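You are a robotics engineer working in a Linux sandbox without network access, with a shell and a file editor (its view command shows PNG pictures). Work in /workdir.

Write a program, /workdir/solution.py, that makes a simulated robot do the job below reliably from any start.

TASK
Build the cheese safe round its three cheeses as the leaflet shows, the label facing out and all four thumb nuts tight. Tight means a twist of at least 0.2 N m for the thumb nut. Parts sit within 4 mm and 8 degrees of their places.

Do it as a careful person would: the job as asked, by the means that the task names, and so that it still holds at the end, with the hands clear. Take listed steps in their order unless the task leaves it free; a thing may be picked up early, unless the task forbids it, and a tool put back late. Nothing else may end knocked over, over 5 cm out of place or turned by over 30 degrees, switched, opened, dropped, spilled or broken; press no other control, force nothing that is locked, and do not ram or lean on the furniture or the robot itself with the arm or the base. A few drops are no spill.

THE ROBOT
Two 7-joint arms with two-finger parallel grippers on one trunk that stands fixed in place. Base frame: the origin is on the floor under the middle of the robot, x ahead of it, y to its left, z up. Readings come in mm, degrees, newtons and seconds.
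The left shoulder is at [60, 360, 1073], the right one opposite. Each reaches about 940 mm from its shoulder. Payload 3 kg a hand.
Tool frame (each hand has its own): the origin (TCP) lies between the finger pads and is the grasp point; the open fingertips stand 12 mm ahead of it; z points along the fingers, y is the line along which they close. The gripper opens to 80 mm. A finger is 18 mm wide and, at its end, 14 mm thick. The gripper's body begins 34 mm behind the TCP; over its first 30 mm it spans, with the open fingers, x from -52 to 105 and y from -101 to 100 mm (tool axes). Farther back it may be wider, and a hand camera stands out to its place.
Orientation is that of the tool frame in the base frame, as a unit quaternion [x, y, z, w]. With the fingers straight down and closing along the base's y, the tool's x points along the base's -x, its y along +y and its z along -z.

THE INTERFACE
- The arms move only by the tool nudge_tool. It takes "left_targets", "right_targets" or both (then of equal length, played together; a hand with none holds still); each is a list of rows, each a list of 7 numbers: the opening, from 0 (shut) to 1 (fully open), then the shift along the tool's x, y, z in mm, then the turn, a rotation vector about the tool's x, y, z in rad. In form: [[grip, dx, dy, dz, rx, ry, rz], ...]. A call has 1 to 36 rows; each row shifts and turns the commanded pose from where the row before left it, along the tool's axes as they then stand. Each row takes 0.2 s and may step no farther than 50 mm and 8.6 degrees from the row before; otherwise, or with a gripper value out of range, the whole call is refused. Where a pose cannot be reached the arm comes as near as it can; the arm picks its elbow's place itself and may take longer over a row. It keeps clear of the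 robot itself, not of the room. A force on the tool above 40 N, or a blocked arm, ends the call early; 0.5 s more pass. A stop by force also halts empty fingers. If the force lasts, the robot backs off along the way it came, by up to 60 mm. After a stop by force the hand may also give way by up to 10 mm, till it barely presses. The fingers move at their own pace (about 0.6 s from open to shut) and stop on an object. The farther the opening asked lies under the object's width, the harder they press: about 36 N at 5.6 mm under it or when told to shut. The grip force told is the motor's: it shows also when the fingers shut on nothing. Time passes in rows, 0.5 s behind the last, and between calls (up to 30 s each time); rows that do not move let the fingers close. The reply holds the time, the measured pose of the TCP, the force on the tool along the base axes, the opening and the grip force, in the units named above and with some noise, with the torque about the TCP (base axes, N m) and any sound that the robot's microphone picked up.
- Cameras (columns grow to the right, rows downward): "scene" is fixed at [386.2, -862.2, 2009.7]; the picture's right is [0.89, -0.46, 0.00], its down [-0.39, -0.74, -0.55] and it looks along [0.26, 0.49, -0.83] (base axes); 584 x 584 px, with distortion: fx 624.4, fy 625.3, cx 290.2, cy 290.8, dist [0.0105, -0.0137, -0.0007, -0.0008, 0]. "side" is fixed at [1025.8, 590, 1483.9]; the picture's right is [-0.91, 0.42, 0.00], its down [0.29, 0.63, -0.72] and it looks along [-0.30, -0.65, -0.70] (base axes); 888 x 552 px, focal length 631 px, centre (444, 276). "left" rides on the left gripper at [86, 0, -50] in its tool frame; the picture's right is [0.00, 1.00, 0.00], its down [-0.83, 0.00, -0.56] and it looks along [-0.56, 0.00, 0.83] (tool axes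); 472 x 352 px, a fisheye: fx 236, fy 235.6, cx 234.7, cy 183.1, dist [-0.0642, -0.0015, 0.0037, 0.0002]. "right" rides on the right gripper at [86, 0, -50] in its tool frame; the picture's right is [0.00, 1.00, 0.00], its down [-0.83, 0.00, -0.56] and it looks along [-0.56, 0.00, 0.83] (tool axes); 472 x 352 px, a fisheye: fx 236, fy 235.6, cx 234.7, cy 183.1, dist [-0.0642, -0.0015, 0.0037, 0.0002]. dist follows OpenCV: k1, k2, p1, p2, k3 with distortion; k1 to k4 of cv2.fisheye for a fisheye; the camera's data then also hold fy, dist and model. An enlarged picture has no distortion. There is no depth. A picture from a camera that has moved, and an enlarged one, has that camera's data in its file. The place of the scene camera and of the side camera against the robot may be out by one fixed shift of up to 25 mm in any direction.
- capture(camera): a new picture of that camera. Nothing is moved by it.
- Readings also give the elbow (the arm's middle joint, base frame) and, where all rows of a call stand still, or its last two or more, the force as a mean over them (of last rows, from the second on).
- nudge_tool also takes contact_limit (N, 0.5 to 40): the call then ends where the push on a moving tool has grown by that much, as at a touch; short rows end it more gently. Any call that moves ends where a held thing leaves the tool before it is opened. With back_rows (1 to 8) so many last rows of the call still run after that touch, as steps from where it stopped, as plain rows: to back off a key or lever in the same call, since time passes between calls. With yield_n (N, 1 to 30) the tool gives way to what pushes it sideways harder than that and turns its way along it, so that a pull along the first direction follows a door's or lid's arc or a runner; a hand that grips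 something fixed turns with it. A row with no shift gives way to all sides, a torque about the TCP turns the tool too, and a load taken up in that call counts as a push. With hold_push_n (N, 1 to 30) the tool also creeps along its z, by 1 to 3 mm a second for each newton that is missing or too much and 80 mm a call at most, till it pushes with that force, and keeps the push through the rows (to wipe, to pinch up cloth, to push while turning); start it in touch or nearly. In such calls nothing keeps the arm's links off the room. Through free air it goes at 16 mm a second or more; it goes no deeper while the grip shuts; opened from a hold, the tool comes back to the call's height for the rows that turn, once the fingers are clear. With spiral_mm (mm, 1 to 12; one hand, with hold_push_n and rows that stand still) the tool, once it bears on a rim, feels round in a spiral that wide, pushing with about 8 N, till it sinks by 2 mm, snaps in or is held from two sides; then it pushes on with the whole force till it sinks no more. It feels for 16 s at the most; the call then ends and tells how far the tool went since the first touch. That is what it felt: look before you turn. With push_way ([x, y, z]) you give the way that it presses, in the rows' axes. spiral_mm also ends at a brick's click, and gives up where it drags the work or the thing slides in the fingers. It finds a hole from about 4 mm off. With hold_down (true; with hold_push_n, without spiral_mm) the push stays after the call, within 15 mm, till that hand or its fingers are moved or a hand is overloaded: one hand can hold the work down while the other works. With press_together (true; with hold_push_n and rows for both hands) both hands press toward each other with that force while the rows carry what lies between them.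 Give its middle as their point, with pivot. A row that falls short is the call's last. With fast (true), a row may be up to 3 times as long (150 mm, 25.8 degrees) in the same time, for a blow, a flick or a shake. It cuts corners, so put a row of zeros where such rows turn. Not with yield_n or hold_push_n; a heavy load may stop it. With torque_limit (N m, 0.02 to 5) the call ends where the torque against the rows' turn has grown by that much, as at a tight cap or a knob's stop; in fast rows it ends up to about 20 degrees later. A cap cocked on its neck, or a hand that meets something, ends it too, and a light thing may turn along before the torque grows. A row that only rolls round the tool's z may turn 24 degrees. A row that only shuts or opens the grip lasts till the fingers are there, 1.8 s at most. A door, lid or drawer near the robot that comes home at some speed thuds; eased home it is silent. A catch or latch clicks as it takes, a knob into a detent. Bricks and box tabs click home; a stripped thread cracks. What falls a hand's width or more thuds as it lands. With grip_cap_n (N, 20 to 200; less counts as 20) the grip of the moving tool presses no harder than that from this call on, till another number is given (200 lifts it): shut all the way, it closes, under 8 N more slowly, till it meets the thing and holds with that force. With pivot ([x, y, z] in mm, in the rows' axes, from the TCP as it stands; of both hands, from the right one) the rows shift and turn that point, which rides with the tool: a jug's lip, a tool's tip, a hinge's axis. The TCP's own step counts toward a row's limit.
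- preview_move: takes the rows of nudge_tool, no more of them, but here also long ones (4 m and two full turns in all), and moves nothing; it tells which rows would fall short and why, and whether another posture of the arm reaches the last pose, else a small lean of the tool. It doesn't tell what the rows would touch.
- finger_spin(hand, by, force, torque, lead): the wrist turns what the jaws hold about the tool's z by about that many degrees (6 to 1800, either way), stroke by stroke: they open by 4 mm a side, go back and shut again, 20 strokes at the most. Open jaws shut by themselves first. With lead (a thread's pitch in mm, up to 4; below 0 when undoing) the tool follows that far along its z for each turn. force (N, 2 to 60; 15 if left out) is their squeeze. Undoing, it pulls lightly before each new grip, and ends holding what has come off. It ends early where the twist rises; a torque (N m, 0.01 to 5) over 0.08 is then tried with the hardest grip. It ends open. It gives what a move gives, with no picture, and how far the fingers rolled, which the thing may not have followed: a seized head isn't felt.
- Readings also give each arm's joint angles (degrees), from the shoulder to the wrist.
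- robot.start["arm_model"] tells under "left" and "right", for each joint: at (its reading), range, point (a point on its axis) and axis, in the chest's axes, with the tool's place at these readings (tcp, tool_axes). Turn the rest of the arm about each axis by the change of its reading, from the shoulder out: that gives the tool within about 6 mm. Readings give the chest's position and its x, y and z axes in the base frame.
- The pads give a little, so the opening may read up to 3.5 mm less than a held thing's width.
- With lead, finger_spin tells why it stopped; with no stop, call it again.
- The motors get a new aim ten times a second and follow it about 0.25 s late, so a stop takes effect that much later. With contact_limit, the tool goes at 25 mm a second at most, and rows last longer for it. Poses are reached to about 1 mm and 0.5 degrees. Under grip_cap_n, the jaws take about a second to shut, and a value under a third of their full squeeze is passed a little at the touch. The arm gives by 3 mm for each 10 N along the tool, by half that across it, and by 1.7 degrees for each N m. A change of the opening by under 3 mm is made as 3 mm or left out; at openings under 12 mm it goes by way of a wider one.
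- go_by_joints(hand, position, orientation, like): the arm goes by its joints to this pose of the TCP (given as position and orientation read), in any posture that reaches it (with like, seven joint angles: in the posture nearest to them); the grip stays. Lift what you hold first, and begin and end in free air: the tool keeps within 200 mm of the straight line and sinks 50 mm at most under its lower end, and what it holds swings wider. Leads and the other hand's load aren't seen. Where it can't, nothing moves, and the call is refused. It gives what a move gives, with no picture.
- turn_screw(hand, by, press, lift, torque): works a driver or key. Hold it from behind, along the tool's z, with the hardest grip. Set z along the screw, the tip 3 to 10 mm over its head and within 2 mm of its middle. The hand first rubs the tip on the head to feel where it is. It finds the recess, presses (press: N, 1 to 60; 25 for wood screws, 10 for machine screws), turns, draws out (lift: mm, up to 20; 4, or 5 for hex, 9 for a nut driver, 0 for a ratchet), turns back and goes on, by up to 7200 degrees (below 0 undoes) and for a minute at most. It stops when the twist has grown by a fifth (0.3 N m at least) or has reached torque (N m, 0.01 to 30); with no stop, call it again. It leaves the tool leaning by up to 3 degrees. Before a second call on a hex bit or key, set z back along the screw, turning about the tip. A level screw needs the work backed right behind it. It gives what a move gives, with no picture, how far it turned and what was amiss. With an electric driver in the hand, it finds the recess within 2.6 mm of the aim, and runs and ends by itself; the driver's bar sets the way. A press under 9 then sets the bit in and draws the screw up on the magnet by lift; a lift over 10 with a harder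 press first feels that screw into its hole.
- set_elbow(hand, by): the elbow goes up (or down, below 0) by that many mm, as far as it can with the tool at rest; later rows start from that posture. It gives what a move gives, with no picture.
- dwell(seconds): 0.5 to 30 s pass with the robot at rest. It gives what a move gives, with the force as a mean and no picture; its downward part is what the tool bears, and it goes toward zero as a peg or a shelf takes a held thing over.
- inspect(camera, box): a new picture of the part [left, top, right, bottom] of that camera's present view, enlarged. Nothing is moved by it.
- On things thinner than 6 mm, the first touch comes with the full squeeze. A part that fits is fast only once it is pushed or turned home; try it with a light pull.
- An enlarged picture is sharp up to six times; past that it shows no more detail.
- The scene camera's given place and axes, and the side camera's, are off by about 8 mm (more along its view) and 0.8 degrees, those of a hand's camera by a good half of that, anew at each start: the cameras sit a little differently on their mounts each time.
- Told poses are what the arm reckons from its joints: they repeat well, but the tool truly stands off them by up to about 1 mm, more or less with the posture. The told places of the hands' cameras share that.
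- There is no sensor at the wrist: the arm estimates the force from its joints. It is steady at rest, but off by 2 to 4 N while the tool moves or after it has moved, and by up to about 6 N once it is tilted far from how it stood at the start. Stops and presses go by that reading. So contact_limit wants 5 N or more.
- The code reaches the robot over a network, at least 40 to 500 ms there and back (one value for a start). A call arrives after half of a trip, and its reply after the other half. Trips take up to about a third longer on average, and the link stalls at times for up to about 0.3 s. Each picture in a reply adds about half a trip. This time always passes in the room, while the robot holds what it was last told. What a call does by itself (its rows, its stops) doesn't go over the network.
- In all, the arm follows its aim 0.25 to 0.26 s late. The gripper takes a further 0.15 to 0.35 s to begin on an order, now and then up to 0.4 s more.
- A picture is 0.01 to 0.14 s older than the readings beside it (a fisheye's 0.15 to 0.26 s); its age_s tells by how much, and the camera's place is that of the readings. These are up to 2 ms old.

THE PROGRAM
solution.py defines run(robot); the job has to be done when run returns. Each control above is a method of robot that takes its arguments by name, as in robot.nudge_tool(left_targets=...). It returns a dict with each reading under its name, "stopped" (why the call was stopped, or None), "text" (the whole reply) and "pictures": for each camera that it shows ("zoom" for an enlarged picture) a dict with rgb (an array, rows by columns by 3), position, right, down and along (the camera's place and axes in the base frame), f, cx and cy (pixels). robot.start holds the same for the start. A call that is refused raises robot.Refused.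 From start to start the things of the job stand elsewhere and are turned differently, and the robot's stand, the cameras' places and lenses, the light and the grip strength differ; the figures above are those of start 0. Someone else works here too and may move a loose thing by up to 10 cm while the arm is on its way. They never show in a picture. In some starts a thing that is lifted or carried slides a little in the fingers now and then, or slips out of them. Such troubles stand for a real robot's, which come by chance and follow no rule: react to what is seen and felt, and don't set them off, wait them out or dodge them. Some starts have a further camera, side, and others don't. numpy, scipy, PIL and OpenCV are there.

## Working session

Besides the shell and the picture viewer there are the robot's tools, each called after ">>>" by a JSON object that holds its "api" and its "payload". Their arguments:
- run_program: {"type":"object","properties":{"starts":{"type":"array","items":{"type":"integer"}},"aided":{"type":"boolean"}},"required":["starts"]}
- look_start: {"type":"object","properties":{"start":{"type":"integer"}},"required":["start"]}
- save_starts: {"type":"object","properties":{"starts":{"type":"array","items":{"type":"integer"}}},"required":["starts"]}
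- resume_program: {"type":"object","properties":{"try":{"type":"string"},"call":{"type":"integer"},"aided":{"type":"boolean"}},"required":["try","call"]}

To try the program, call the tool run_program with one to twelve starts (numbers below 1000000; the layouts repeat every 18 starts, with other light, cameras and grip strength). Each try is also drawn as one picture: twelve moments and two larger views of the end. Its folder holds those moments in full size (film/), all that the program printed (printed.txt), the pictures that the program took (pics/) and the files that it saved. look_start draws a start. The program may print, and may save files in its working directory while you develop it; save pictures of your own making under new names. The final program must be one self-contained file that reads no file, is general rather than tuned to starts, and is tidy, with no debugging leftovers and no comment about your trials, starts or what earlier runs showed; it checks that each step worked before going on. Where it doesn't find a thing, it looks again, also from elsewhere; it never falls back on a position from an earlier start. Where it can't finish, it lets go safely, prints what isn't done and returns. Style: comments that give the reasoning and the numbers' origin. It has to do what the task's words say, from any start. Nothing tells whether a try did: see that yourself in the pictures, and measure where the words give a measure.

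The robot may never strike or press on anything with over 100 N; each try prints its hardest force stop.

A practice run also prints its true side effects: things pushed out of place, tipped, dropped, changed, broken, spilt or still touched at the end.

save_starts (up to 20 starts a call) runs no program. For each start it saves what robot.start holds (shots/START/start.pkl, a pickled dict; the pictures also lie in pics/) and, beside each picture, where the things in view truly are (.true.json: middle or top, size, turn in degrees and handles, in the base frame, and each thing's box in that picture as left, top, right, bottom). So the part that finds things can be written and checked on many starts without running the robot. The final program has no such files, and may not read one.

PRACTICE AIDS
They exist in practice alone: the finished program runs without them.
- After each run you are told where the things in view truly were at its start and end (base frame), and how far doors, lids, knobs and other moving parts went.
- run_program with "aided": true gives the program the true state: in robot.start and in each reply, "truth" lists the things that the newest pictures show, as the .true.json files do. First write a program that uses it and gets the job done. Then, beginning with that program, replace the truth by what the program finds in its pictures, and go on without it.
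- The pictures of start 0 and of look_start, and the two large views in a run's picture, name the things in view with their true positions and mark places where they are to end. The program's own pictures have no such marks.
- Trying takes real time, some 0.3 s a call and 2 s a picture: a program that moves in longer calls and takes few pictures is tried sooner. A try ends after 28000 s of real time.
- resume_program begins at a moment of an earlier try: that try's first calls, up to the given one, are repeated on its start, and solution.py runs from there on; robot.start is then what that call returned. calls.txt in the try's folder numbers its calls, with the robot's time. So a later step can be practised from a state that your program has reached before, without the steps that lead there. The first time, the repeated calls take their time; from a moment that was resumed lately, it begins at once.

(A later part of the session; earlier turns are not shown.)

```bash
cd /workdir; cat dev/bench.py
```

```text
# ----------------------------------------------------------------------------
# The bench: what stands where, and moving among it
# ----------------------------------------------------------------------------

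class Failure(Exception):
    """The job cannot go on."""


def freedom(part):
    if part.hand:
        return SUNK if part.kind == "nut" else GRIPPED_ROUND if part.shape.is_round else GRIPPED
    return STANDING_ROUND if part.shape.is_round and not part.has_fallen else STANDING


# Stances (x, y, z, yaw) of the left and right hand for a look round the table.
# They are high above everything, and far enough apart in yaw to tell a shift
# of the camera on its hand from a shift of what it sees.
LOOK_ROUND = [((590, 250, 1080, 180), (610, -260, 1080, 180)),
              ((660, -20, 1020, 180), (740, -330, 1010, 110)),
              ((720, 90, 1010, 90), (680, -480, 1010, 180)),
              ((720, 330, 1010, 110), (760, -330, 1010, 270))]

# Joint angles at the arms' rest, from the arm model. With the elbow upright, fingers that point forwards and down
# come in line with the forearm, where the wrist flips and runs into its ends; these keep them 15 degrees off it.
UPRIGHT = [-15, 12, 0, 113, 0, 55, -15]
ELBOW_RIGHT = [80, 47, -90, 107, 50, 79, -45]
ELBOW_LEFT = [-81, 35, 83, 108, -37, 72, 13]


class Grip:
    """A way to hold a part: the tool's pose in the part's frame, the part's width there, and how far the
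    fingertips go down beside it. The hand looks from `hover` mm back; the open fingers have `margin` to each side."""

    def __init__(self, pose, width, depth, hover=45.0, drawback=0.0, settled=None, shut=0.0, margin=6.5):
        self.pose, self.width, self.depth, self.hover, self.drawback = pose, width, depth, hover, drawback
        self.opening, self.shut = width + 2 * margin, shut
        self.settled = pose if settled is None else settled     # once the pads have lined the part up


class Bench(Rig):
    def __init__(self, robot):
        super().__init__(robot)
        self.parts = []
        self.lost = []          # those of them that have to be searched for

    def all_of(self, *kinds):
        return [part for part in self.parts if part.kind in kinds]

    @property
    def base(self):
        return self.all_of("base")[0]

    def built(self):
        return [part for part in self.parts if part.seat is not None]

    def pose_of(self, part):
        return getattr(self, part.hand).pose @ part.pose if part.hand else part.pose

    def in_room(self, arm=None):
        """The parts that stand free, and the one that this arm holds."""
        return [part for part in self.parts if part.hand in (None, arm and arm.name)]

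    def cloud(self, without=()):
        """Points on all that stands free; the one on the floor is there for an empty table."""
        return np.vstack([np.zeros(3)] + [apply(p.pose, p.shape.skin) for p in self.in_room() if p not in without])

    def follow(self, leader):
        """The base and what is built on it go together: where one of them is tells where all are."""
        pose = self.base.pose if leader.seat is None else leader.pose @ inverse(leader.seat)
        self.base.pose = placed(*pose[:3, 3], yaw_of(pose))
        for part in self.built():
            part.pose = self.base.pose @ part.seat

    def look(self, arm, part, reach=6.0, sigma=None):
        """Enlarge a part and fit its pose. Returns whether it is there; if not, its pose stays as it was."""
        view, before = self.enlarged(arm, apply(part.pose, part.shape.skin), reach + 4), part.pose
        if tilt_of(before) < 1:
            part.pose = placed(*part.place, yaw_of(before))
        if view and fit([view], {part: freedom(part) if sigma is None else sigma}, self.in_room(arm), reach)[part] > 0.45:
            return True
        part.pose = before
        return False

    # -- moving

    def way(self, arm, goal, cloud):
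        """Straight there if that is clear, but a load only for a short way. Else a load
        is kept low, and an empty hand goes up, across and down, no higher than need be."""
        def clear(poses):
            return all(clearance(pose, arm.span, cloud, arm.held) > 12
                       and table_clearance(pose, arm.span, arm.held) > 4 for pose in poses)

        distance, angle = gap(arm.pose, goal)
        short = not arm.held or np.linalg.norm(goal[:2, 3] - arm.pose[:2, 3]) < 60
        if distance < 15 and angle < 10 or short and clear(arm.route([goal], 12, 8)):
            return [goal]
        if arm.held:
            return [arm.within_reach(pose) for pose in arm.route(carry_route(arm, goal, cloud), 29, 8)[1:-1]] + [goal]
        for height in max(arm.aim[2, 3], goal[2, 3]) + np.arange(0, 330, 15):
            up, down = arm.climb(arm.aim, height), arm.climb(goal, height)[::-1]
            if height > 1130 or clear(arm.route([up[-1], down[0]], 12, 8)[len(arm.route([up[-1]], 12, 8)) - 1:]):
                break
        return up[1:] + down

    def travel(self, arm, goal, opening=None, make_room=True):
        """Go there past whatever stands between, while the other arm gets out of the way."""
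        if opening is not None:
            arm.opening = opening
        goals, other = {arm: goal}, self.left if arm is self.right else self.right
        if make_room and not other.held and gap(other.pose, other.rest)[0] > 20:
            goals[other] = other.rest
        cloud = self.cloud()
        self.move({mover: self.checked_way(mover, aim, cloud) for mover, aim in goals.items()}, settle=1)

    def checked_way(self, arm, goal, cloud):
        """With a tilted hand, a way can run the wrist into its ends. Then the arm changes over by its joints,
        so high that its load may sink by 50 mm and still clear the rods."""
        poses = self.way(arm, goal, cloud)
        if max(arm.aim[2, 2], goal[2, 2]) < -np.cos(np.radians(15)) or self.can_follow(arm, poses):
            return poses
        for height in (1110, 1030):
            if self.can_follow(arm, arm.climb(arm.aim, height)):
                self.move({arm: arm.climb(arm.aim, height)})
                self.go_by_joints(arm, arm.climb(goal, 1110)[-1], UPRIGHT)
                break
        return self.way(arm, goal, cloud)

    def feel(self, arm, goal, limit=7.0, step=5.0):
        """Go slowly to the goal and stop at a touch. Returns how far before the goal that came, 0 if none did.
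        The stop comes 0.25 s late, which adds about 4 N for each mm of a step: short steps where a touch is likely."""
        stopped = self.play({arm: arm.rows([goal], step) + arm.still(1)}, contact_limit=limit)
        if stopped and "as much as was asked" not in stopped:
            raise Mishap(stopped)
        return gap(arm.pose, goal)[0] if stopped else 0.0

    def take_posture(self, arm, posture=UPRIGHT, slack=45):
        """Passing near the upright, the upper arm winds up bit by bit, which swings the elbow to one side."""
        has_flipped = arm.joints[5] < 0
        if (abs(arm.joints[2] - posture[2]) > slack or has_flipped) and not arm.held:
            self.travel(arm, arm.rest, make_room=False)
            self.go_by_joints(arm, arm.within_reach(raised(arm.rest, 40)), posture)

    def set_opening(self, arm, opening):
        arm.opening = opening
        self.play({arm: arm.still(1)})

    # -- taking and leaving

    def best_grip(self, arm, part, grips):
        """The grip with most room for the fingers and least turn of the wrist; None if none will do."""
        cloud, best, least = self.cloud([part]), None, np.inf
        for grip in grips:
            tool = part.pose @ grip.pose
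            if grip.drawback < least and arm.reaches(tool) and table_clearance(tool, grip.opening) > 1:
                room = min(clearance(tool @ shift(z=-back), grip.opening, cloud) for back in np.linspace(0, grip.hover, 3))
                cost = grip.drawback + 40 / max(room, 0.1) + abs(arm.twist(tool)) / 90
                if room > 1.5 and cost < least:
                    best, least = grip, cost
        return best

    def approach(self, arm, part, grips):
        """Look at the part from just before it, again if it isn't quite where it was; then
        bring the open fingers round it. Returns the grip, or None if this arm has none."""
        for _ in range(5):
            grip, before = self.best_grip(arm, part, grips), part.pose
            if grip is None:
                return None
            self.travel(arm, part.pose @ grip.pose @ shift(z=-grip.hover), grip.opening)
            # A toppled panel shows only its edge from here; the search has seen it better.
            if not (part.kind in PANELS and part.has_fallen or self.look(arm, part)):
                self.lost.append(part)
                raise Mishap(f"the {part.kind} isn't where it was")
            if gap(before, part.pose)[0] < 8 and self.best_grip(arm, part, [grip]):
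                self.reach_round(arm, part, grip)
                return grip
        raise Mishap(f"the {part.kind} can't be made out from close by")

    def reach_round(self, arm, part, grip):
        goal = part.pose @ grip.pose
        self.move({arm: [goal @ shift(z=-grip.depth - 5)]})
        if self.feel(arm, goal) > 2.5:
            self.move({arm: [goal @ shift(z=-grip.hover)]})
            raise Mishap(f"the fingers met something on their way round the {part.kind}")

    def close_on(self, arm, part, grip):
        """Shut the fingers and check by their opening that the part is between them."""
        self.set_opening(arm, grip.shut)
        if not arm.pinches(grip):
            width = arm.width
            self.set_opening(arm, grip.opening)
            self.move({arm: [arm.pose @ shift(z=-grip.hover)]})
            raise Mishap(f"the fingers stopped at {width:.0f} mm, not on the {part.kind}")
        # The pads line the part up across them; along them it stays where it was.
        off = to_step(inverse(arm.pose) @ part.pose @ grip.pose) * (1, 0, 1, 0, 1, 0)
        part.pose, part.hand = from_step(off) @ inverse(grip.settled), arm.name
        arm.held, arm.grip = part, grip

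    def take(self, arm, part, grips):
        """Returns the grip, or None if this arm has none."""
        if part.home is None:
            part.home = part.pose
        try:
            grip = self.approach(arm, part, grips)
            if grip:
                self.close_on(arm, part, grip)
        except Mishap:
            if part.has_fallen:     # it may lie otherwise than it seemed to
                self.lost.append(part)
            raise
        return grip

    def leave(self, arm):
        """From now on the held part counts as standing where it is."""
        part, arm.held = arm.held, None
        part.pose, part.hand = arm.pose @ part.pose, None

    def let_go(self, arm):
        if arm.held:
            self.leave(arm)
        self.set_opening(arm, arm.grip.opening)
        self.move({arm: [arm.within_reach(arm.aim @ shift(z=-arm.grip.hover))]}, settle=1)

    def lift(self, arm, height):
        self.move({arm: [arm.within_reach(raised(arm.aim, height))]}, step=20)

    def tool_for(self, arm, pose, height=0.0):
        """Where the tool has to be for the held part to be this high over a pose."""
        return raised(pose, height) @ inverse(arm.held.pose)

    def put_down(self, arm, pose):
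        """Set the held part down and see where it has come to rest."""
        part = arm.held
        self.travel(arm, self.tool_for(arm, pose, 20))
        with suppress(Mishap):      # if it can't be made out in the fingers, it goes all the way by feel
            self.check_hold(arm)
            self.move({arm: [self.tool_for(arm, pose, 5)]})
        self.feel(arm, self.tool_for(arm, pose, -0.7), step=2.0)
        self.let_go(arm)
        part.pose = part.home = pose
        if tilt_of(pose) > 1 or part.shape is not SHAPES[part.kind] or not self.look(arm, part):
            self.lost.append(part)
            self.find_lost()

    def view_of_held(self, arm):
        return self.enlarged(arm, apply(self.pose_of(arm.held), arm.held.shape.skin), 16)

    def check_hold(self, arm, sigma=None):
        """See how the part sits in the fingers now. Returns by how many degrees it has swung."""
        part, before = arm.held, arm.held.pose
        if fit_held(self.view_of_held(arm), part, freedom(part) if sigma is None else sigma, self.in_room(arm)) < 0.45:
            part.pose = before
            raise Mishap(f"the {part.kind} doesn't sit in the fingers as it did")
        return gap(before, part.pose)[1]

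    def against_table(self, arm, tool):
        """A pose near this one, and on the way to it, with bare table under the held part and behind
        its foot: wood doesn't show against wood. The lines of sight lean by 27 degrees."""
        room, offsets = room_map(self.cloud(), TABLE_AREA), lattice((-200, -200, 0), (260, 400, 0), 20)
        backdrop, places = apply(tool, lattice((-140, -30, 0), (0, 30, 0), 20)), tool[:3, 3] + offsets
        cost = (1.5 * np.linalg.norm(offsets, axis=1) + 0.5 * np.linalg.norm((places - arm.pose[:3, 3])[:, :2], axis=1)
                + 4 * (110 - room(places)).clip(0))
        return next((frame(offset) @ tool for offset in offsets[np.argsort(cost)]
                     if room(backdrop + offset).min() > 18 and arm.is_at_ease(frame(offset) @ tool)), tool)

    def best_lie(self, arm):
        """How the held part can be set down without the hand touching the table: so nearly upright
        that it settles that way, or else on its side. It turns about the line on which the fingers close."""
        shape, closing = arm.held.shape, np.r_[0, 0, 0, arm.held.pose[1, :3]]
        steady = int(np.degrees(np.arctan2(0.7 * shape.high[1], shape.middle[2])))
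        for lean in sorted([*range(-steady, steady + 1), -90, 90, 180], key=abs):
            lie = shape.resting(from_step(np.radians(lean) * closing))
            tool = self.tool_for(arm, shift(800, 0, TABLE) @ lie)
            if tool[2, 2] < -0.2 and table_clearance(tool, arm.grip.opening) > 1:
                break
        return lie

    def free_spots(self, arm, keep_clear):
        """Poses for the held part, on the table or the slate, that the right arm reaches too; the roomiest first."""
        part, lie, cloud = arm.held, self.best_lie(arm), self.cloud()
        things, slate = np.vstack([cloud, keep_clear]), self.all_of("slate")[0]
        on_table = lattice((600, -300, TABLE), (800, 100, TABLE), 10)
        on_slate = apply(slate.pose, lattice((-90, 0, SLATE_TOP), (90, 0, SLATE_TOP), 10))
        room = np.r_[room_map(things, ROOM)(on_table).clip(0, 90),
                     room_map(things[things[:, 2] > TABLE + SLATE_TOP + 2], ROOM)(on_slate).clip(0, 75) - 25]
        spots = np.vstack([on_table, on_slate])
        merit = np.minimum(room, spots[:, 0] - 570) - np.linalg.norm(spots - self.pose_of(part)[:3, 3], axis=1) / 30
        for spot in spots[np.argsort(-merit)]:
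            if min(each.spare_reach(spot + 15 * UP) for each in (arm, self.right)) > 15:
                poses = [placed(*spot, yaw) @ lie for yaw in range(0, 360, 30)]
                for pose in sorted(poses, key=lambda pose: arm.strain(self.tool_for(arm, pose))):
                    tool = self.tool_for(arm, pose, 9)
                    if arm.reaches(tool, 12) and arm.reaches(tool @ shift(z=-arm.grip.hover)) \
                            and clearance(tool, arm.grip.opening, cloud, part) > 8:
                        yield pose

    def free_spot(self, arm, keep_clear=np.zeros((0, 3))):
        spots = list(islice(self.free_spots(arm, keep_clear), 12))
        if not spots:
            raise Failure(f"there is no room to put the {arm.held.kind} down")
        return next((spot for spot in spots if self.can_follow(arm, [self.tool_for(arm, spot)])), spots[0])

    # -- things that are not where they were

    def lookout(self, arm, pose):
        """A place to look from, as far over this pose as need be; an empty hand opens wide, so that it hides least."""
        if not arm.held:
            arm.opening = 80.0
        cloud = self.cloud()
        for height in range(60 if arm.held else 0, 300, 20):
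            stand = arm.within_reach(raised(pose, height), 20)
            if clearance(stand, arm.span, cloud, arm.held) > 15:
                break
        return stand

    def views_round(self, part, close):
        """Three pictures by the nearer arm: enlarged ones from close by, yet over all loose parts, or wide ones."""
        place = part.middle
        arm = min(self.arms, key=lambda arm: np.linalg.norm(place - arm.shoulder))
        self.take_posture(arm)
        height, views = max(place[2], TABLE + 25) + 130 if close else 1010, []
        for twist in np.array([100, 0, -100]) * (1 if arm.twist(arm.aim) > 0 else -1):
            self.travel(arm, self.lookout(arm, tool_pose(*place[:2], height, arm.easy_yaw(place) + twist) @ shift(50)))
            views.append(self.enlarged(arm, apply(part.pose, part.shape.skin), 25) if close else self.picture(arm))
        return [view for view in views if view]

    def look_from(self, stances):
        cloud = self.cloud()
        self.move({arm: self.way(arm, self.lookout(arm, tool_pose(*stance)), cloud)
                   for arm, stance in zip(self.arms, stances)}, settle=2)
        return [self.picture(arm) for arm in self.arms]

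    def search(self, part):
        """Look round the part's last place, then over the whole table, and check each likely place from close by."""
        gone = [self.base, *self.built()] if part is self.base or part.seat is not None else []
        others = [other for other in self.in_room() if other not in gone + self.lost]
        for attempt in range(4):
            if attempt % 2:
                stances = np.add(LOOK_ROUND, np.array([-4, 20, 0, 10]) * (attempt - 1))
                views, area = [view for pair in stances for view in self.look_from(pair)], TABLE_AREA
            else:
                views, area = self.views_round(part, close=False), (part.middle[:2] - 170, part.middle[:2] + 170)
            best, most = None, 0.5
            for guess in islice(likely_places(part, views, area, others), 3):
                close = self.views_round(guess, close=True)
                found, support = make_out(guess, close, others)
                if support > most:
                    best, most = (found.shape, oriented(found, part.pose, close)), support
                if support > 0.62:      # chance alone gives up to 0.5
                    break
            if best:
                part.shape, part.pose = best
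                return self.follow(part)
        raise Failure(f"the {part.kind} is not to be found")

    def find_lost(self):
        while self.lost:
            self.search(self.lost[0])
            self.lost = [part for part in self.lost if part is not self.lost[0]]

    def withdraw(self, arm):
        """Rise gently until the hand and its load are clear of everything."""
        def room(pose):
            return min(clearance(pose, arm.span, cloud, arm.held), table_clearance(pose, arm.span, arm.held) + 5)

        cloud = self.cloud(self.lost)
        height = next((height for height in range(0, 200, 5) if room(raised(arm.aim, height)) >= 12), 200)
        for _ in range(3):
            if height >= 3:
                height = self.feel(arm, arm.within_reach(raised(arm.aim, height)), limit=12.0)

    def get_clear(self):
        """After a mishap: open the empty hands, note what has left the fingers, and rise off the work."""
        self.play({arm: arm.still(2) for arm in self.arms})
        for arm in self.arms:
            if arm.held and not arm.pinches(arm.grip):
                self.lost.append(arm.held)
                self.let_go(arm)
            elif not arm.held and arm.squeeze > 2:
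                self.let_go(arm)
            self.withdraw(arm)

    def stand_down(self):
        """Put back whatever is still held, by feel, and take the hands away."""
        with suppress(Mishap, self.robot.Refused):
            self.get_clear()
        for arm in self.arms:
            with suppress(Mishap, Failure, self.robot.Refused):
                if arm.held:
                    spot = arm.held.home
                    tool = self.tool_for(arm, spot)
                    if not arm.reaches(tool) or table_clearance(tool, arm.grip.opening) < 1:
                        spot = self.free_spot(arm)
                    self.travel(arm, self.tool_for(arm, spot, 35), make_room=False)
                    self.feel(arm, self.tool_for(arm, spot, -10), step=2.0)
                    self.let_go(arm)
                self.travel(arm, arm.rest, make_room=False)
```

```bash
cd /workdir; sed -n 1,420p dev/builder.py
```

```text
# ----------------------------------------------------------------------------
# Grips
# ----------------------------------------------------------------------------

NUT_HOLD = 15.0     # the TCP's height over a nut's underside
# The same for the cheeses, with their widths there: low down, where the cone is nearly upright too.
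CHEESE_HOLDS = {"goat cheese": (15, 44.8), "washed cheese": (16, 44), "ashed cheese": (17, 42)}


def roof_grips():
    """By the handle. Where the arm is too short for that the hand leans; the light roof turns with the pads."""
    return [Grip(tool_pose(0, 0, 27, yaw, 0, lean), 16, 19, hover=70, drawback=abs(lean),
                 settled=tool_pose(0, 0, 27, yaw))
            for lean in (0, 3, -3, 6, -6, 9, -9, 12, -12) for yaw in (0, 180)]


def rim_grips():
    """One finger in the base's recess, one outside its long edge. Off the middle,
    away from the camera's side, so that the camera clears the rod."""
    return [Grip(tool_pose(-side * along, 69.7 * edge, 27.5, 90 - 90 * side), 46.6, 5, hover=60)
            for along in (15, 22, 30) for side in (-1, 1) for edge in (-1, 1)]


def rack_grips():
    """By an end bar, 11 mm towards the camera, so that the rod passes between the hand's body and the camera."""
    return [Grip(tool_pose(82 * end, 11 * side, 25.5, 90 * side), 8, 15, hover=70)
            for end in (-1, 1) for side in (-1, 1)]


def cheese_grips(kind):
    """A little towards the rack's middle, which keeps the hand's body off the rods, or farther, past the posts.
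    A cheese is round, so the hand may come from any side; squarely across the slate is best."""
    height, width = CHEESE_HOLDS[kind]
    depth = SHAPES[kind].high[2] - height + 12
    return [Grip(turn("z", about) @ tool_pose(-inward * np.sign(CHEESES[kind]), 0, height, yaw), width, depth,
                 hover=depth + 25, drawback=abs(about) / 10 + 4 * inward, shut=width - 3.5)
            for inward in (3, 7) for about in range(-90, 90, 15) for yaw in (0, 180)]


def post_grips():
    """At the very top, so that the hand's body stays 4 mm over the rod when the post is home."""
    return [Grip(tool_pose(0, 0, POST_HEIGHT - 8, yaw), 26, 20) for yaw in (0, 90, 180, 270)]


def corner_grips(panel):
    """A top corner, with the hand tilted back in the panel's plane. That reaches
    farther, and leaves the top rail free for the other hand."""
    half = panel.shape.high[0]
    return [Grip(tool_pose(end * (half - inward), 0, PANEL_HEIGHT - 0.8 * inward, 90 - 90 * end, -tilt), 6,
                 1.3 * inward + 12, drawback=(12 - inward) + abs(tilt - 45) / 5, margin=12 if panel.has_fallen else 6.5)
            for end in (-1, 1) for inward in (12, 9, 6) for tilt in (35, 45, 55, 65)]


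def rail_grip(panel, end):
    """The top rail, upright, so near one end that the camera looks down on that end's face."""
    return Grip(tool_pose(end * (panel.shape.high[0] - 42), 0, PANEL_HEIGHT - 8, 90 - 90 * end), 6, 20)


def nut_grips():
    """The fingertips end 3 mm over the nut's underside. It has no front, so its own x is taken along the tool's."""
    return [Grip(tool_pose(0, 0, NUT_HOLD, yaw), 25, 15, settled=tool_pose(0, 0, NUT_HOLD, 0))
            for yaw in range(0, 360, 15)]


class RightingGrip(Grip):
    """Only good for standing a part up."""


def righting_grips(part):
    """For a toppled post, nut or cheese: the fingers close level and across its axis, and stop short of the table.
    The nearer the hand is to that axis, the less it has to tilt to stand the part up."""
    if part.kind in CHEESE_HOLDS:
        height, width = CHEESE_HOLDS[part.kind]
        heights, short, shut = [height], 3, width - 3.5
    else:
        heights, width, short, shut = ([118, 108, 65, 15], 26, 5, 0) if part.kind == "post" else ([6], 25, 7, 0)
    up = part.pose[2, :3]
    level = np.degrees(np.arctan2(up[1], up[0])) + 90
    abouts = range(0, 180, 30) if up[2] < -0.95 else [level if part.shape.is_round else 90 * round(level / 90)]
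    return [RightingGrip(turn("z", about) @ tool_pose(0, 0, height, yaw, tilt) @ shift(z=-short), width,
                         0.7 * width + 8, hover=0.7 * width + 33, shut=shut,
                         drawback=abs(tilt) / 2 + (heights[0] - height) / 3)
            for tilt in sorted(range(-175, 185, 10), key=abs) for about in abouts for yaw in (90, 270) for height in heights]


def pressing_grips(panel):
    """The tips of the open fingers on a rail or a stile of a panel that lies; on the lowest, if it is propped up."""
    half = panel.shape.high[0]
    spots = apply(panel.pose, [(0, 0, 7), (half - 10, 0, 60), (0, 0, RAIL + 7), (10 - half, 0, 60)]) + 15 * UP
    return [Grip(inverse(panel.pose) @ tool_pose(*spot, yaw_of(panel.pose) + 90 * (i + 1) + about), 47, 0)
            for i, spot in enumerate(spots) if spot[2] < spots[:, 2].min() + 7 for about in (0, 180)]


# ----------------------------------------------------------------------------
# The job
# ----------------------------------------------------------------------------

CHEESES = {"goat cheese": -52, "ashed cheese": 0, "washed cheese": 52}     # along the rack, as the leaflet shows
# Each panel with the rods that it stands between. The front is the base's -y side.
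WALLS = [("long panel", ((-95, 70), (95, 70))), ("short panel", ((95, -70), (95, 70))),
         ("short panel", ((-95, -70), (-95, 70))), ("labelled panel", ((-95, -70), (95, -70)))]
POST_YAWS = {(-95, -70): 0, (95, -70): 90, (95, 70): 180, (-95, 70): 270}     # both grooves face along the walls

# All fits have about 1 mm of play. Where a part lands on a rim, these steps to the side are tried in turn.
SIDESTEPS = [(0, 0), (0, 0), (0.7, 0.7), (-0.7, -0.7), (0.7, -0.7), (-0.7, 0.7), (1.3, 0), (-1.3, 0), (0, 1.3), (0, -1.3)]
GROOVE_STEPS = [0, 0, 1.2, -1.2, 0.5, -0.5, 2.3, -2.3]

# A panel goes in one corner at a time. Each stage names the corner that it tests (0 near, 1 far) and its
# poses: the near corner's distance from its groove's floor, its depth, and how much higher the far corner is.
# Backing the near end against its groove's floor gives the far corner all of the play.
ENTRY = [(0, [(2.5, 4, 10)]), (1, [(-0.2, 4, 7), (-0.3, 7, 1.5)]), (1, [(0.3, 15, 0.5)])]

PITCH = 1.0         # of the rods' M6 thread
STROKE = 280.0      # what the wrist can turn through, with 15 degrees to spare at each end
TIGHT = 0.2         # N m, as the task asks


def slide_goal(panel):
    """A panel that lies flat can't be pinched. Its goal is the table's front edge before the left arm, with the grip
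    at a top corner 35 mm out in the air. If it is propped up, it first goes 70 mm downhill, off its prop."""
    slope = panel.pose[:2, 1] * np.sign(panel.pose[2, 1])
    if np.linalg.norm(slope) > np.sin(np.radians(7)):
        aim = panel.middle[:2] + 70 * slope / np.linalg.norm(slope)
        return lambda carried, yaws: 20 * (np.linalg.norm(carried(panel.shape.middle)[..., :2] - aim, axis=-1) - 8).clip(0)
    grip = min(corner_grips(panel), key=lambda grip: grip.drawback - (panel.pose @ grip.pose)[2, 1])
    fingers = (panel.pose @ grip.pose)[:3, 2]
    heading = np.degrees(np.arctan2(fingers[1], fingers[0])) - yaw_of(panel.pose)

    def goal_cost(carried, yaws):
        x, y, _ = np.moveaxis(carried(grip.pose[:3, 3]), -1, 0)
        misses = np.abs(x - TABLE_AREA[0][0] + 35) - 6, np.abs(y - 210) - 210, np.abs(wrap(yaws + heading)) - 15
        return 20 * np.clip(misses, 0, None).sum(0)

    return goal_cost


class Builder(Bench):
    def __init__(self, robot):
        super().__init__(robot)
        self.surveys = 0
        self.shaken = False     # has something come down near the cheeses?
        self.label_side = -1    # the sign of y on the labelled panel's outer face

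    def steps(self):
        steps = [("look round", self.survey), ("clear the roof out of the way", self.park_roof),
                 ("bring the base within reach", self.fetch_base), ("rack", self.fit_rack),
                 ("slide the base to the work place", self.slide_to_work)]
        steps += [(kind, partial(self.set_cheese, kind)) for kind in CHEESES]
        steps += [(f"post {i + 1}", partial(self.set_post, rod)) for i, rod in enumerate(RODS)]
        steps += [(kind, partial(self.set_panel, kind, rods)) for kind, rods in WALLS]
        steps += [("roof", self.set_roof)]
        steps += [(f"nut {i + 1}", partial(self.set_nut, rod)) for i, rod in enumerate(RODS)]
        return steps

    def carry_out(self, step):
        """A step takes up from wherever its part is, so after a mishap it can simply be begun again."""
        for attempt in range(10):
            try:
                if attempt:
                    self.get_clear()
                    self.shaken |= any(np.linalg.norm((part.middle - self.base.place)[:2]) < 250 for part in self.lost)
                    self.find_lost()
                self.take_posture(self.right)
                step()
                break
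            except Mishap as mishap:
                print(f"Starting the step again: {mishap}.")
        else:
            raise Failure("it went wrong ten times")
        # Once a wall stands, the hand can't get at the cheeses any more.
        if self.shaken and not any(part.kind in PANELS for part in self.built()):
            self.shaken = False
            self.carry_out(self.check_cheeses)

    # -- what is where

    def find(self, kind, views, count=1, foot=0.0):
        """Add so many parts of this kind, standing `foot` mm over the table, to the known ones."""
        for pose, _ in candidates(views, SHAPES[kind], *TABLE_AREA, count + 8, shift(z=foot)):
            part = Part(kind, pose)
            if overlaps(part, self.parts):
                continue
            reach = 14 if kind in PANELS else 6     # a panel's top says little about where it ends
            support = fit(best_views(part, views), {part: freedom(part)}, self.parts, reach)[part]
            if support > 0.4 and not overlaps(part, self.parts):
                self.parts.append(part)
                if len(self.all_of(kind)) == count:
                    return
        raise Mishap(f"a {kind} is not to be seen")

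    def survey(self):
        """Each new attempt looks from other places."""
        self.parts, views, sightings = [], [], []
        jog = np.array([-8, 30, 0, 10]) * (-1) ** self.surveys * ((self.surveys + 1) // 2)
        self.surveys += 1
        for arm in self.arms:
            arm.camera.mount = nominal_mount()
        for stances in LOOK_ROUND:
            views += self.look_from(np.array(stances) + jog)
            if not self.parts:
                for view in views:
                    learn_table_tone(view)
                for kind in ("base", "roof"):
                    found = candidates(views[1:], SHAPES[kind], *TABLE_AREA, 1)
                    if not found:
                        raise Mishap(f"the {kind} is not to be seen")
                    self.parts.append(Part(kind, nearest_turn(found[0][0], -90, 180)))
            for view in views[-2:]:
                for part in self.parts:
                    seen = apply(view.seen_pose(part), part.shape.points)
                    if view.shows(seen).mean() > 0.7 and np.linalg.norm(seen, axis=1).mean() < 520:
                        arm = getattr(self, view.camera.hand)
                        sightings.append(sighting(self.enlarged(arm, apply(part.pose, part.shape.points), 15), part))
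        cameras = [trace.view.camera for trace in calibrate(filter(None, sightings))]
        if min(cameras.count(arm.camera) for arm in self.arms) < 2:
            raise Mishap("too little was seen to tell how the cameras sit")
        for kind, count, foot in [("rack", 1, 0), ("slate", 1, 0), *[(cheese, 1, SLATE_TOP) for cheese in CHEESES],
                                  ("post", 4, 0), ("nut", 4, 0), ("labelled panel", 1, STAND_FLOOR),
                                  ("long panel", 1, STAND_FLOOR)]:
            self.find(kind, views, count, foot)
        # The short panels, half hidden, stand in the stand's two inner slots; each is looked at again before use.
        first, last = self.all_of(*PANELS)
        last.pose = nearest_turn(last.pose, yaw_of(first.pose), 180)
        self.parts += [Part("short panel", between(first.pose, last.pose, share)) for share in (1 / 3, 2 / 3)]
        for cheese in self.all_of(*CHEESES):
            cheese.pose = nearest_turn(placed(*cheese.place, yaw_of(self.all_of("slate")[0].pose)), -90, 180)
        self.parts += [Part("stand", panel.pose @ shift(z=-STAND_FLOOR)) for panel in self.all_of(*PANELS)]

    # -- step 1: the base, where the right arm reaches all four rods

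    def park_roof(self):
        """The base has to pass where the roof lies. The roof waits at the table's
        right end, crosswise, with its middle 60 mm inside the edge."""
        arm = self.right
        roof = self.fetch("roof", roof_grips())
        self.lift(arm, 15)
        cloud = self.cloud()
        spots = [placed(x, TABLE_AREA[0][1] + 60, TABLE, yaw) for x in range(680, 780, 30) for yaw in (0, 180)]
        self.put_down(arm, max(spots, key=lambda spot: clearance(self.tool_for(arm, spot), 16, cloud, roof)
                               - abs(arm.twist(self.tool_for(arm, spot))) / 5))

    def slide_base(self, grip, goal_cost):
        """With the fingers shut on the base or its rack."""
        arm, base = self.right, self.base
        moves = slide_route(arm, base, grip, self.cloud([base, *self.built()]), 0, np.arange(-45, 46, 5), goal_cost)
        if moves is None:
            raise Failure("there is no way to slide the base to where the arm can work on it")
        hold = inverse(arm.aim) @ base.pose
        try:
            self.move({arm: [move @ arm.aim for move in moves[::-2][::-1]]}, step=30, settle=1)
        finally:
            base.pose = arm.pose @ hold
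            base.pose = placed(*base.place[:2], TABLE, yaw_of(base.pose))
            self.follow(base)

    def rack_seat(self, grip, spare):
        """The rack's seat, turned either way, at which the arm can keep this grip; None if there is none."""
        seats = placed(0, 0, FLOOR, 0), placed(0, 0, FLOOR, 180)
        return next((seat for seat in seats if self.right.reaches(self.base.pose @ seat @ grip.pose, spare)), None)

    def fetch_base(self):
        arm, base = self.right, self.base

        def goal_cost(carried, yaws):
            spare = np.max([arm.spare_reach(carried(grip.pose[:3, 3])) for grip in rack_grips()], 0)
            return np.where(spare > 35, 0, np.inf)

        for _ in range(3):
            if any(self.rack_seat(grip, 20) is not None for grip in rack_grips()):
                return
            grip = self.take(arm, base, rim_grips())
            if not grip:
                raise Failure("the base is out of reach")
            self.leave(arm)
            self.slide_base(grip, goal_cost)
            self.let_go(arm)
            self.check_base(arm)
        raise Failure("the base doesn't come along")

    # -- setting parts in

    def loose(self, kind):
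        return [part for part in self.all_of(kind) if part.seat is None]

    def on_base(self, part):
        return (np.abs(apply(inverse(self.base.pose), self.pose_of(part)[:3, 3])[:2]) < self.base.shape.high[:2]).all()

    def check_base(self, arm):
        """See where the base is now; under the roof it is hidden, and the roof tells instead."""
        self.base.pose = placed(*self.base.place[:2], TABLE, yaw_of(self.base.pose))
        self.follow(self.base)
        board = next((part for part in self.built() if part.kind == "roof"), self.base)
        if not (self.look(arm, board) or self.look(arm, board, reach=18)):
            self.lost.append(board)
            raise Mishap("the base isn't where it was")
        self.follow(board)

    def is_ready(self, arm, kind):
        return arm is self.right and arm.held.kind == kind and not isinstance(arm.grip, RightingGrip)

    def fetch(self, kind, grips):
        """Get a part of this kind into the right hand, and clear of what bore it. The left hand
        passes on, over the table, what lies too far; what has toppled is stood up first."""
        for _ in range(10):
            for arm in self.arms:
                if arm.held and not self.is_ready(arm, kind):
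                    self.put_down(arm, self.free_spot(arm))
            if self.right.held:
                return self.right.held
            parts = sorted(self.loose(kind), key=lambda part: np.linalg.norm(part.place - self.base.place))
            choices = ((arm, part, righting_grips(part) if part.has_fallen else grips)
                       for arm in (self.right, self.left) for part in parts)
            choice = next((choice for choice in choices if self.best_grip(*choice)), None)
            if choice is None:
                raise Failure(f"no {kind} can be taken where it is")
            arm, part, _ = choice
            self.take_posture(arm)
            if self.take(*choice):
                if self.on_base(part):
                    self.withdraw(arm)
                self.lift(arm, 24 if kind == "post" else 15)    # over the nuts, and the slate
        raise Mishap(f"no {kind} came to hand")

    def bring_over(self, seat, height, see_hold=True, see_base=True):
        """Hold the part `height` mm over its seat, by pictures of how it sits in the fingers and of the base."""
        arm = self.right
        for _ in range(3):
            before = self.tool_for(arm, self.base.pose @ seat, height)
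            self.travel(arm, before)
            if see_hold:
                self.check_hold(arm)
            if see_base:
                self.check_base(arm)
            distance, angle = gap(before, self.tool_for(arm, self.base.pose @ seat, height))
            if distance < 3 and angle < 2:
                return

    def lower(self, goal):
        """Slide the held part down its guides. A stop may be no more than a rub, so it gets three tries."""
        arm = self.right
        for _ in range(3):
            if self.feel(arm, goal) < 2.5:
                return
            self.lift(arm, 3)
        raise Mishap(f"the {arm.held.kind} sticks on its way down")

    def ease_in(self, target, above, below, may_swing):
        """Lower the held part from `above` to `below` mm over the target. Where it lands on a rim
        instead, the hand feels that or the part swings in the fingers: try again a little to the side.
        Returns the target as it was met."""
        arm = self.right
        for sidestep in SIDESTEPS:
            aim = target @ shift(*sidestep)
            self.move({arm: [self.tool_for(arm, aim, above)]}, settle=1)
            touched, hold = self.feel(arm, self.tool_for(arm, aim, below), 6.0, 1.5) > 4, arm.held.pose
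            swung = may_swing and not touched and self.check_hold(arm, SWUNG) > 1.5
            arm.held.pose = hold
            if not touched and not swung:
                return aim
            self.lift(arm, above - below + 8 if may_swing else 3)
            if may_swing:
                self.check_hold(arm)
        raise Mishap(f"the {arm.held.kind} doesn't go in")

    def see_seated(self, part, seat, viewpoint):
        """See that the part has stayed in its seat; from a second side, if in doubt.
        Along the line of sight a picture is good to about 1.5 mm."""
        arm = self.right
        for pose in (viewpoint, raised(viewpoint, 110) @ turn("z", 50 * np.sign(arm.twist(viewpoint)))):
            if gap(arm.aim, pose)[0] > 1:
                self.travel(arm, arm.within_reach(pose))
            part.pose = self.base.pose @ seat
            seen = self.look(arm, part, sigma=STANDING_ROUND if part.shape.is_round else SEATED)
            distance, angle = gap(part.pose, self.base.pose @ seat)
            if seen and distance < 3.5 and angle < 5:
                return
            if part.kind != "roof":     # which hides the base
                self.check_base(arm)
        raise Mishap(f"the {part.kind} doesn't sit right")

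    def release(self, seat):
        arm, part = self.right, self.right.held
        self.let_go(arm)
        self.see_seated(part, seat, arm.aim)
        part.seat = seat

    # -- step 2: the rack

    def fit_rack(self):
        arm, rack = self.right, self.all_of("rack")[0]
        if arm.held and self.rack_seat(arm.grip, 8) is None:
            self.put_down(arm, rack.home)       # the base has been moved
        if not arm.held:
            self.fetch_base()
            rack.pose = nearest_turn(rack.pose, yaw_of(self.base.pose), 180)
        grips = [grip for grip in rack_grips() if self.rack_seat(grip, 15) is not None]
        for grip in grips:
            grip.drawback = abs(yaw_of(self.rack_seat(grip, 15))) / 10     # it is turned round only if need be
        self.fetch("rack", grips)
        seat = self.rack_seat(arm.grip, 8)
        self.bring_over(seat, ROD_TOP)
        self.move({arm: [self.tool_for(arm, self.base.pose @ seat, 19)]}, step=25, settle=1)
        self.check_hold(arm)
        self.check_base(arm)
        self.ease_in(self.base.pose @ seat, 9, -1, may_swing=True)
        self.release(seat)

    def slide_to_work(self):
        arm, rack = self.right, self.all_of("rack")[0]

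        def spare_reach(carried):
            return np.min([arm.spare_reach(carried((*rod, ROD_TOP + POST_HEIGHT))) for rod in RODS], 0)

        def goal_cost(carried, yaws):
            spare = spare_reach(carried)
            return np.where(spare > 25, 4 * np.abs(wrap(yaws + 90)) + 3 * np.maximum(80 - spare, 0), np.inf)

        grip = self.take(arm, rack, rack_grips())
```

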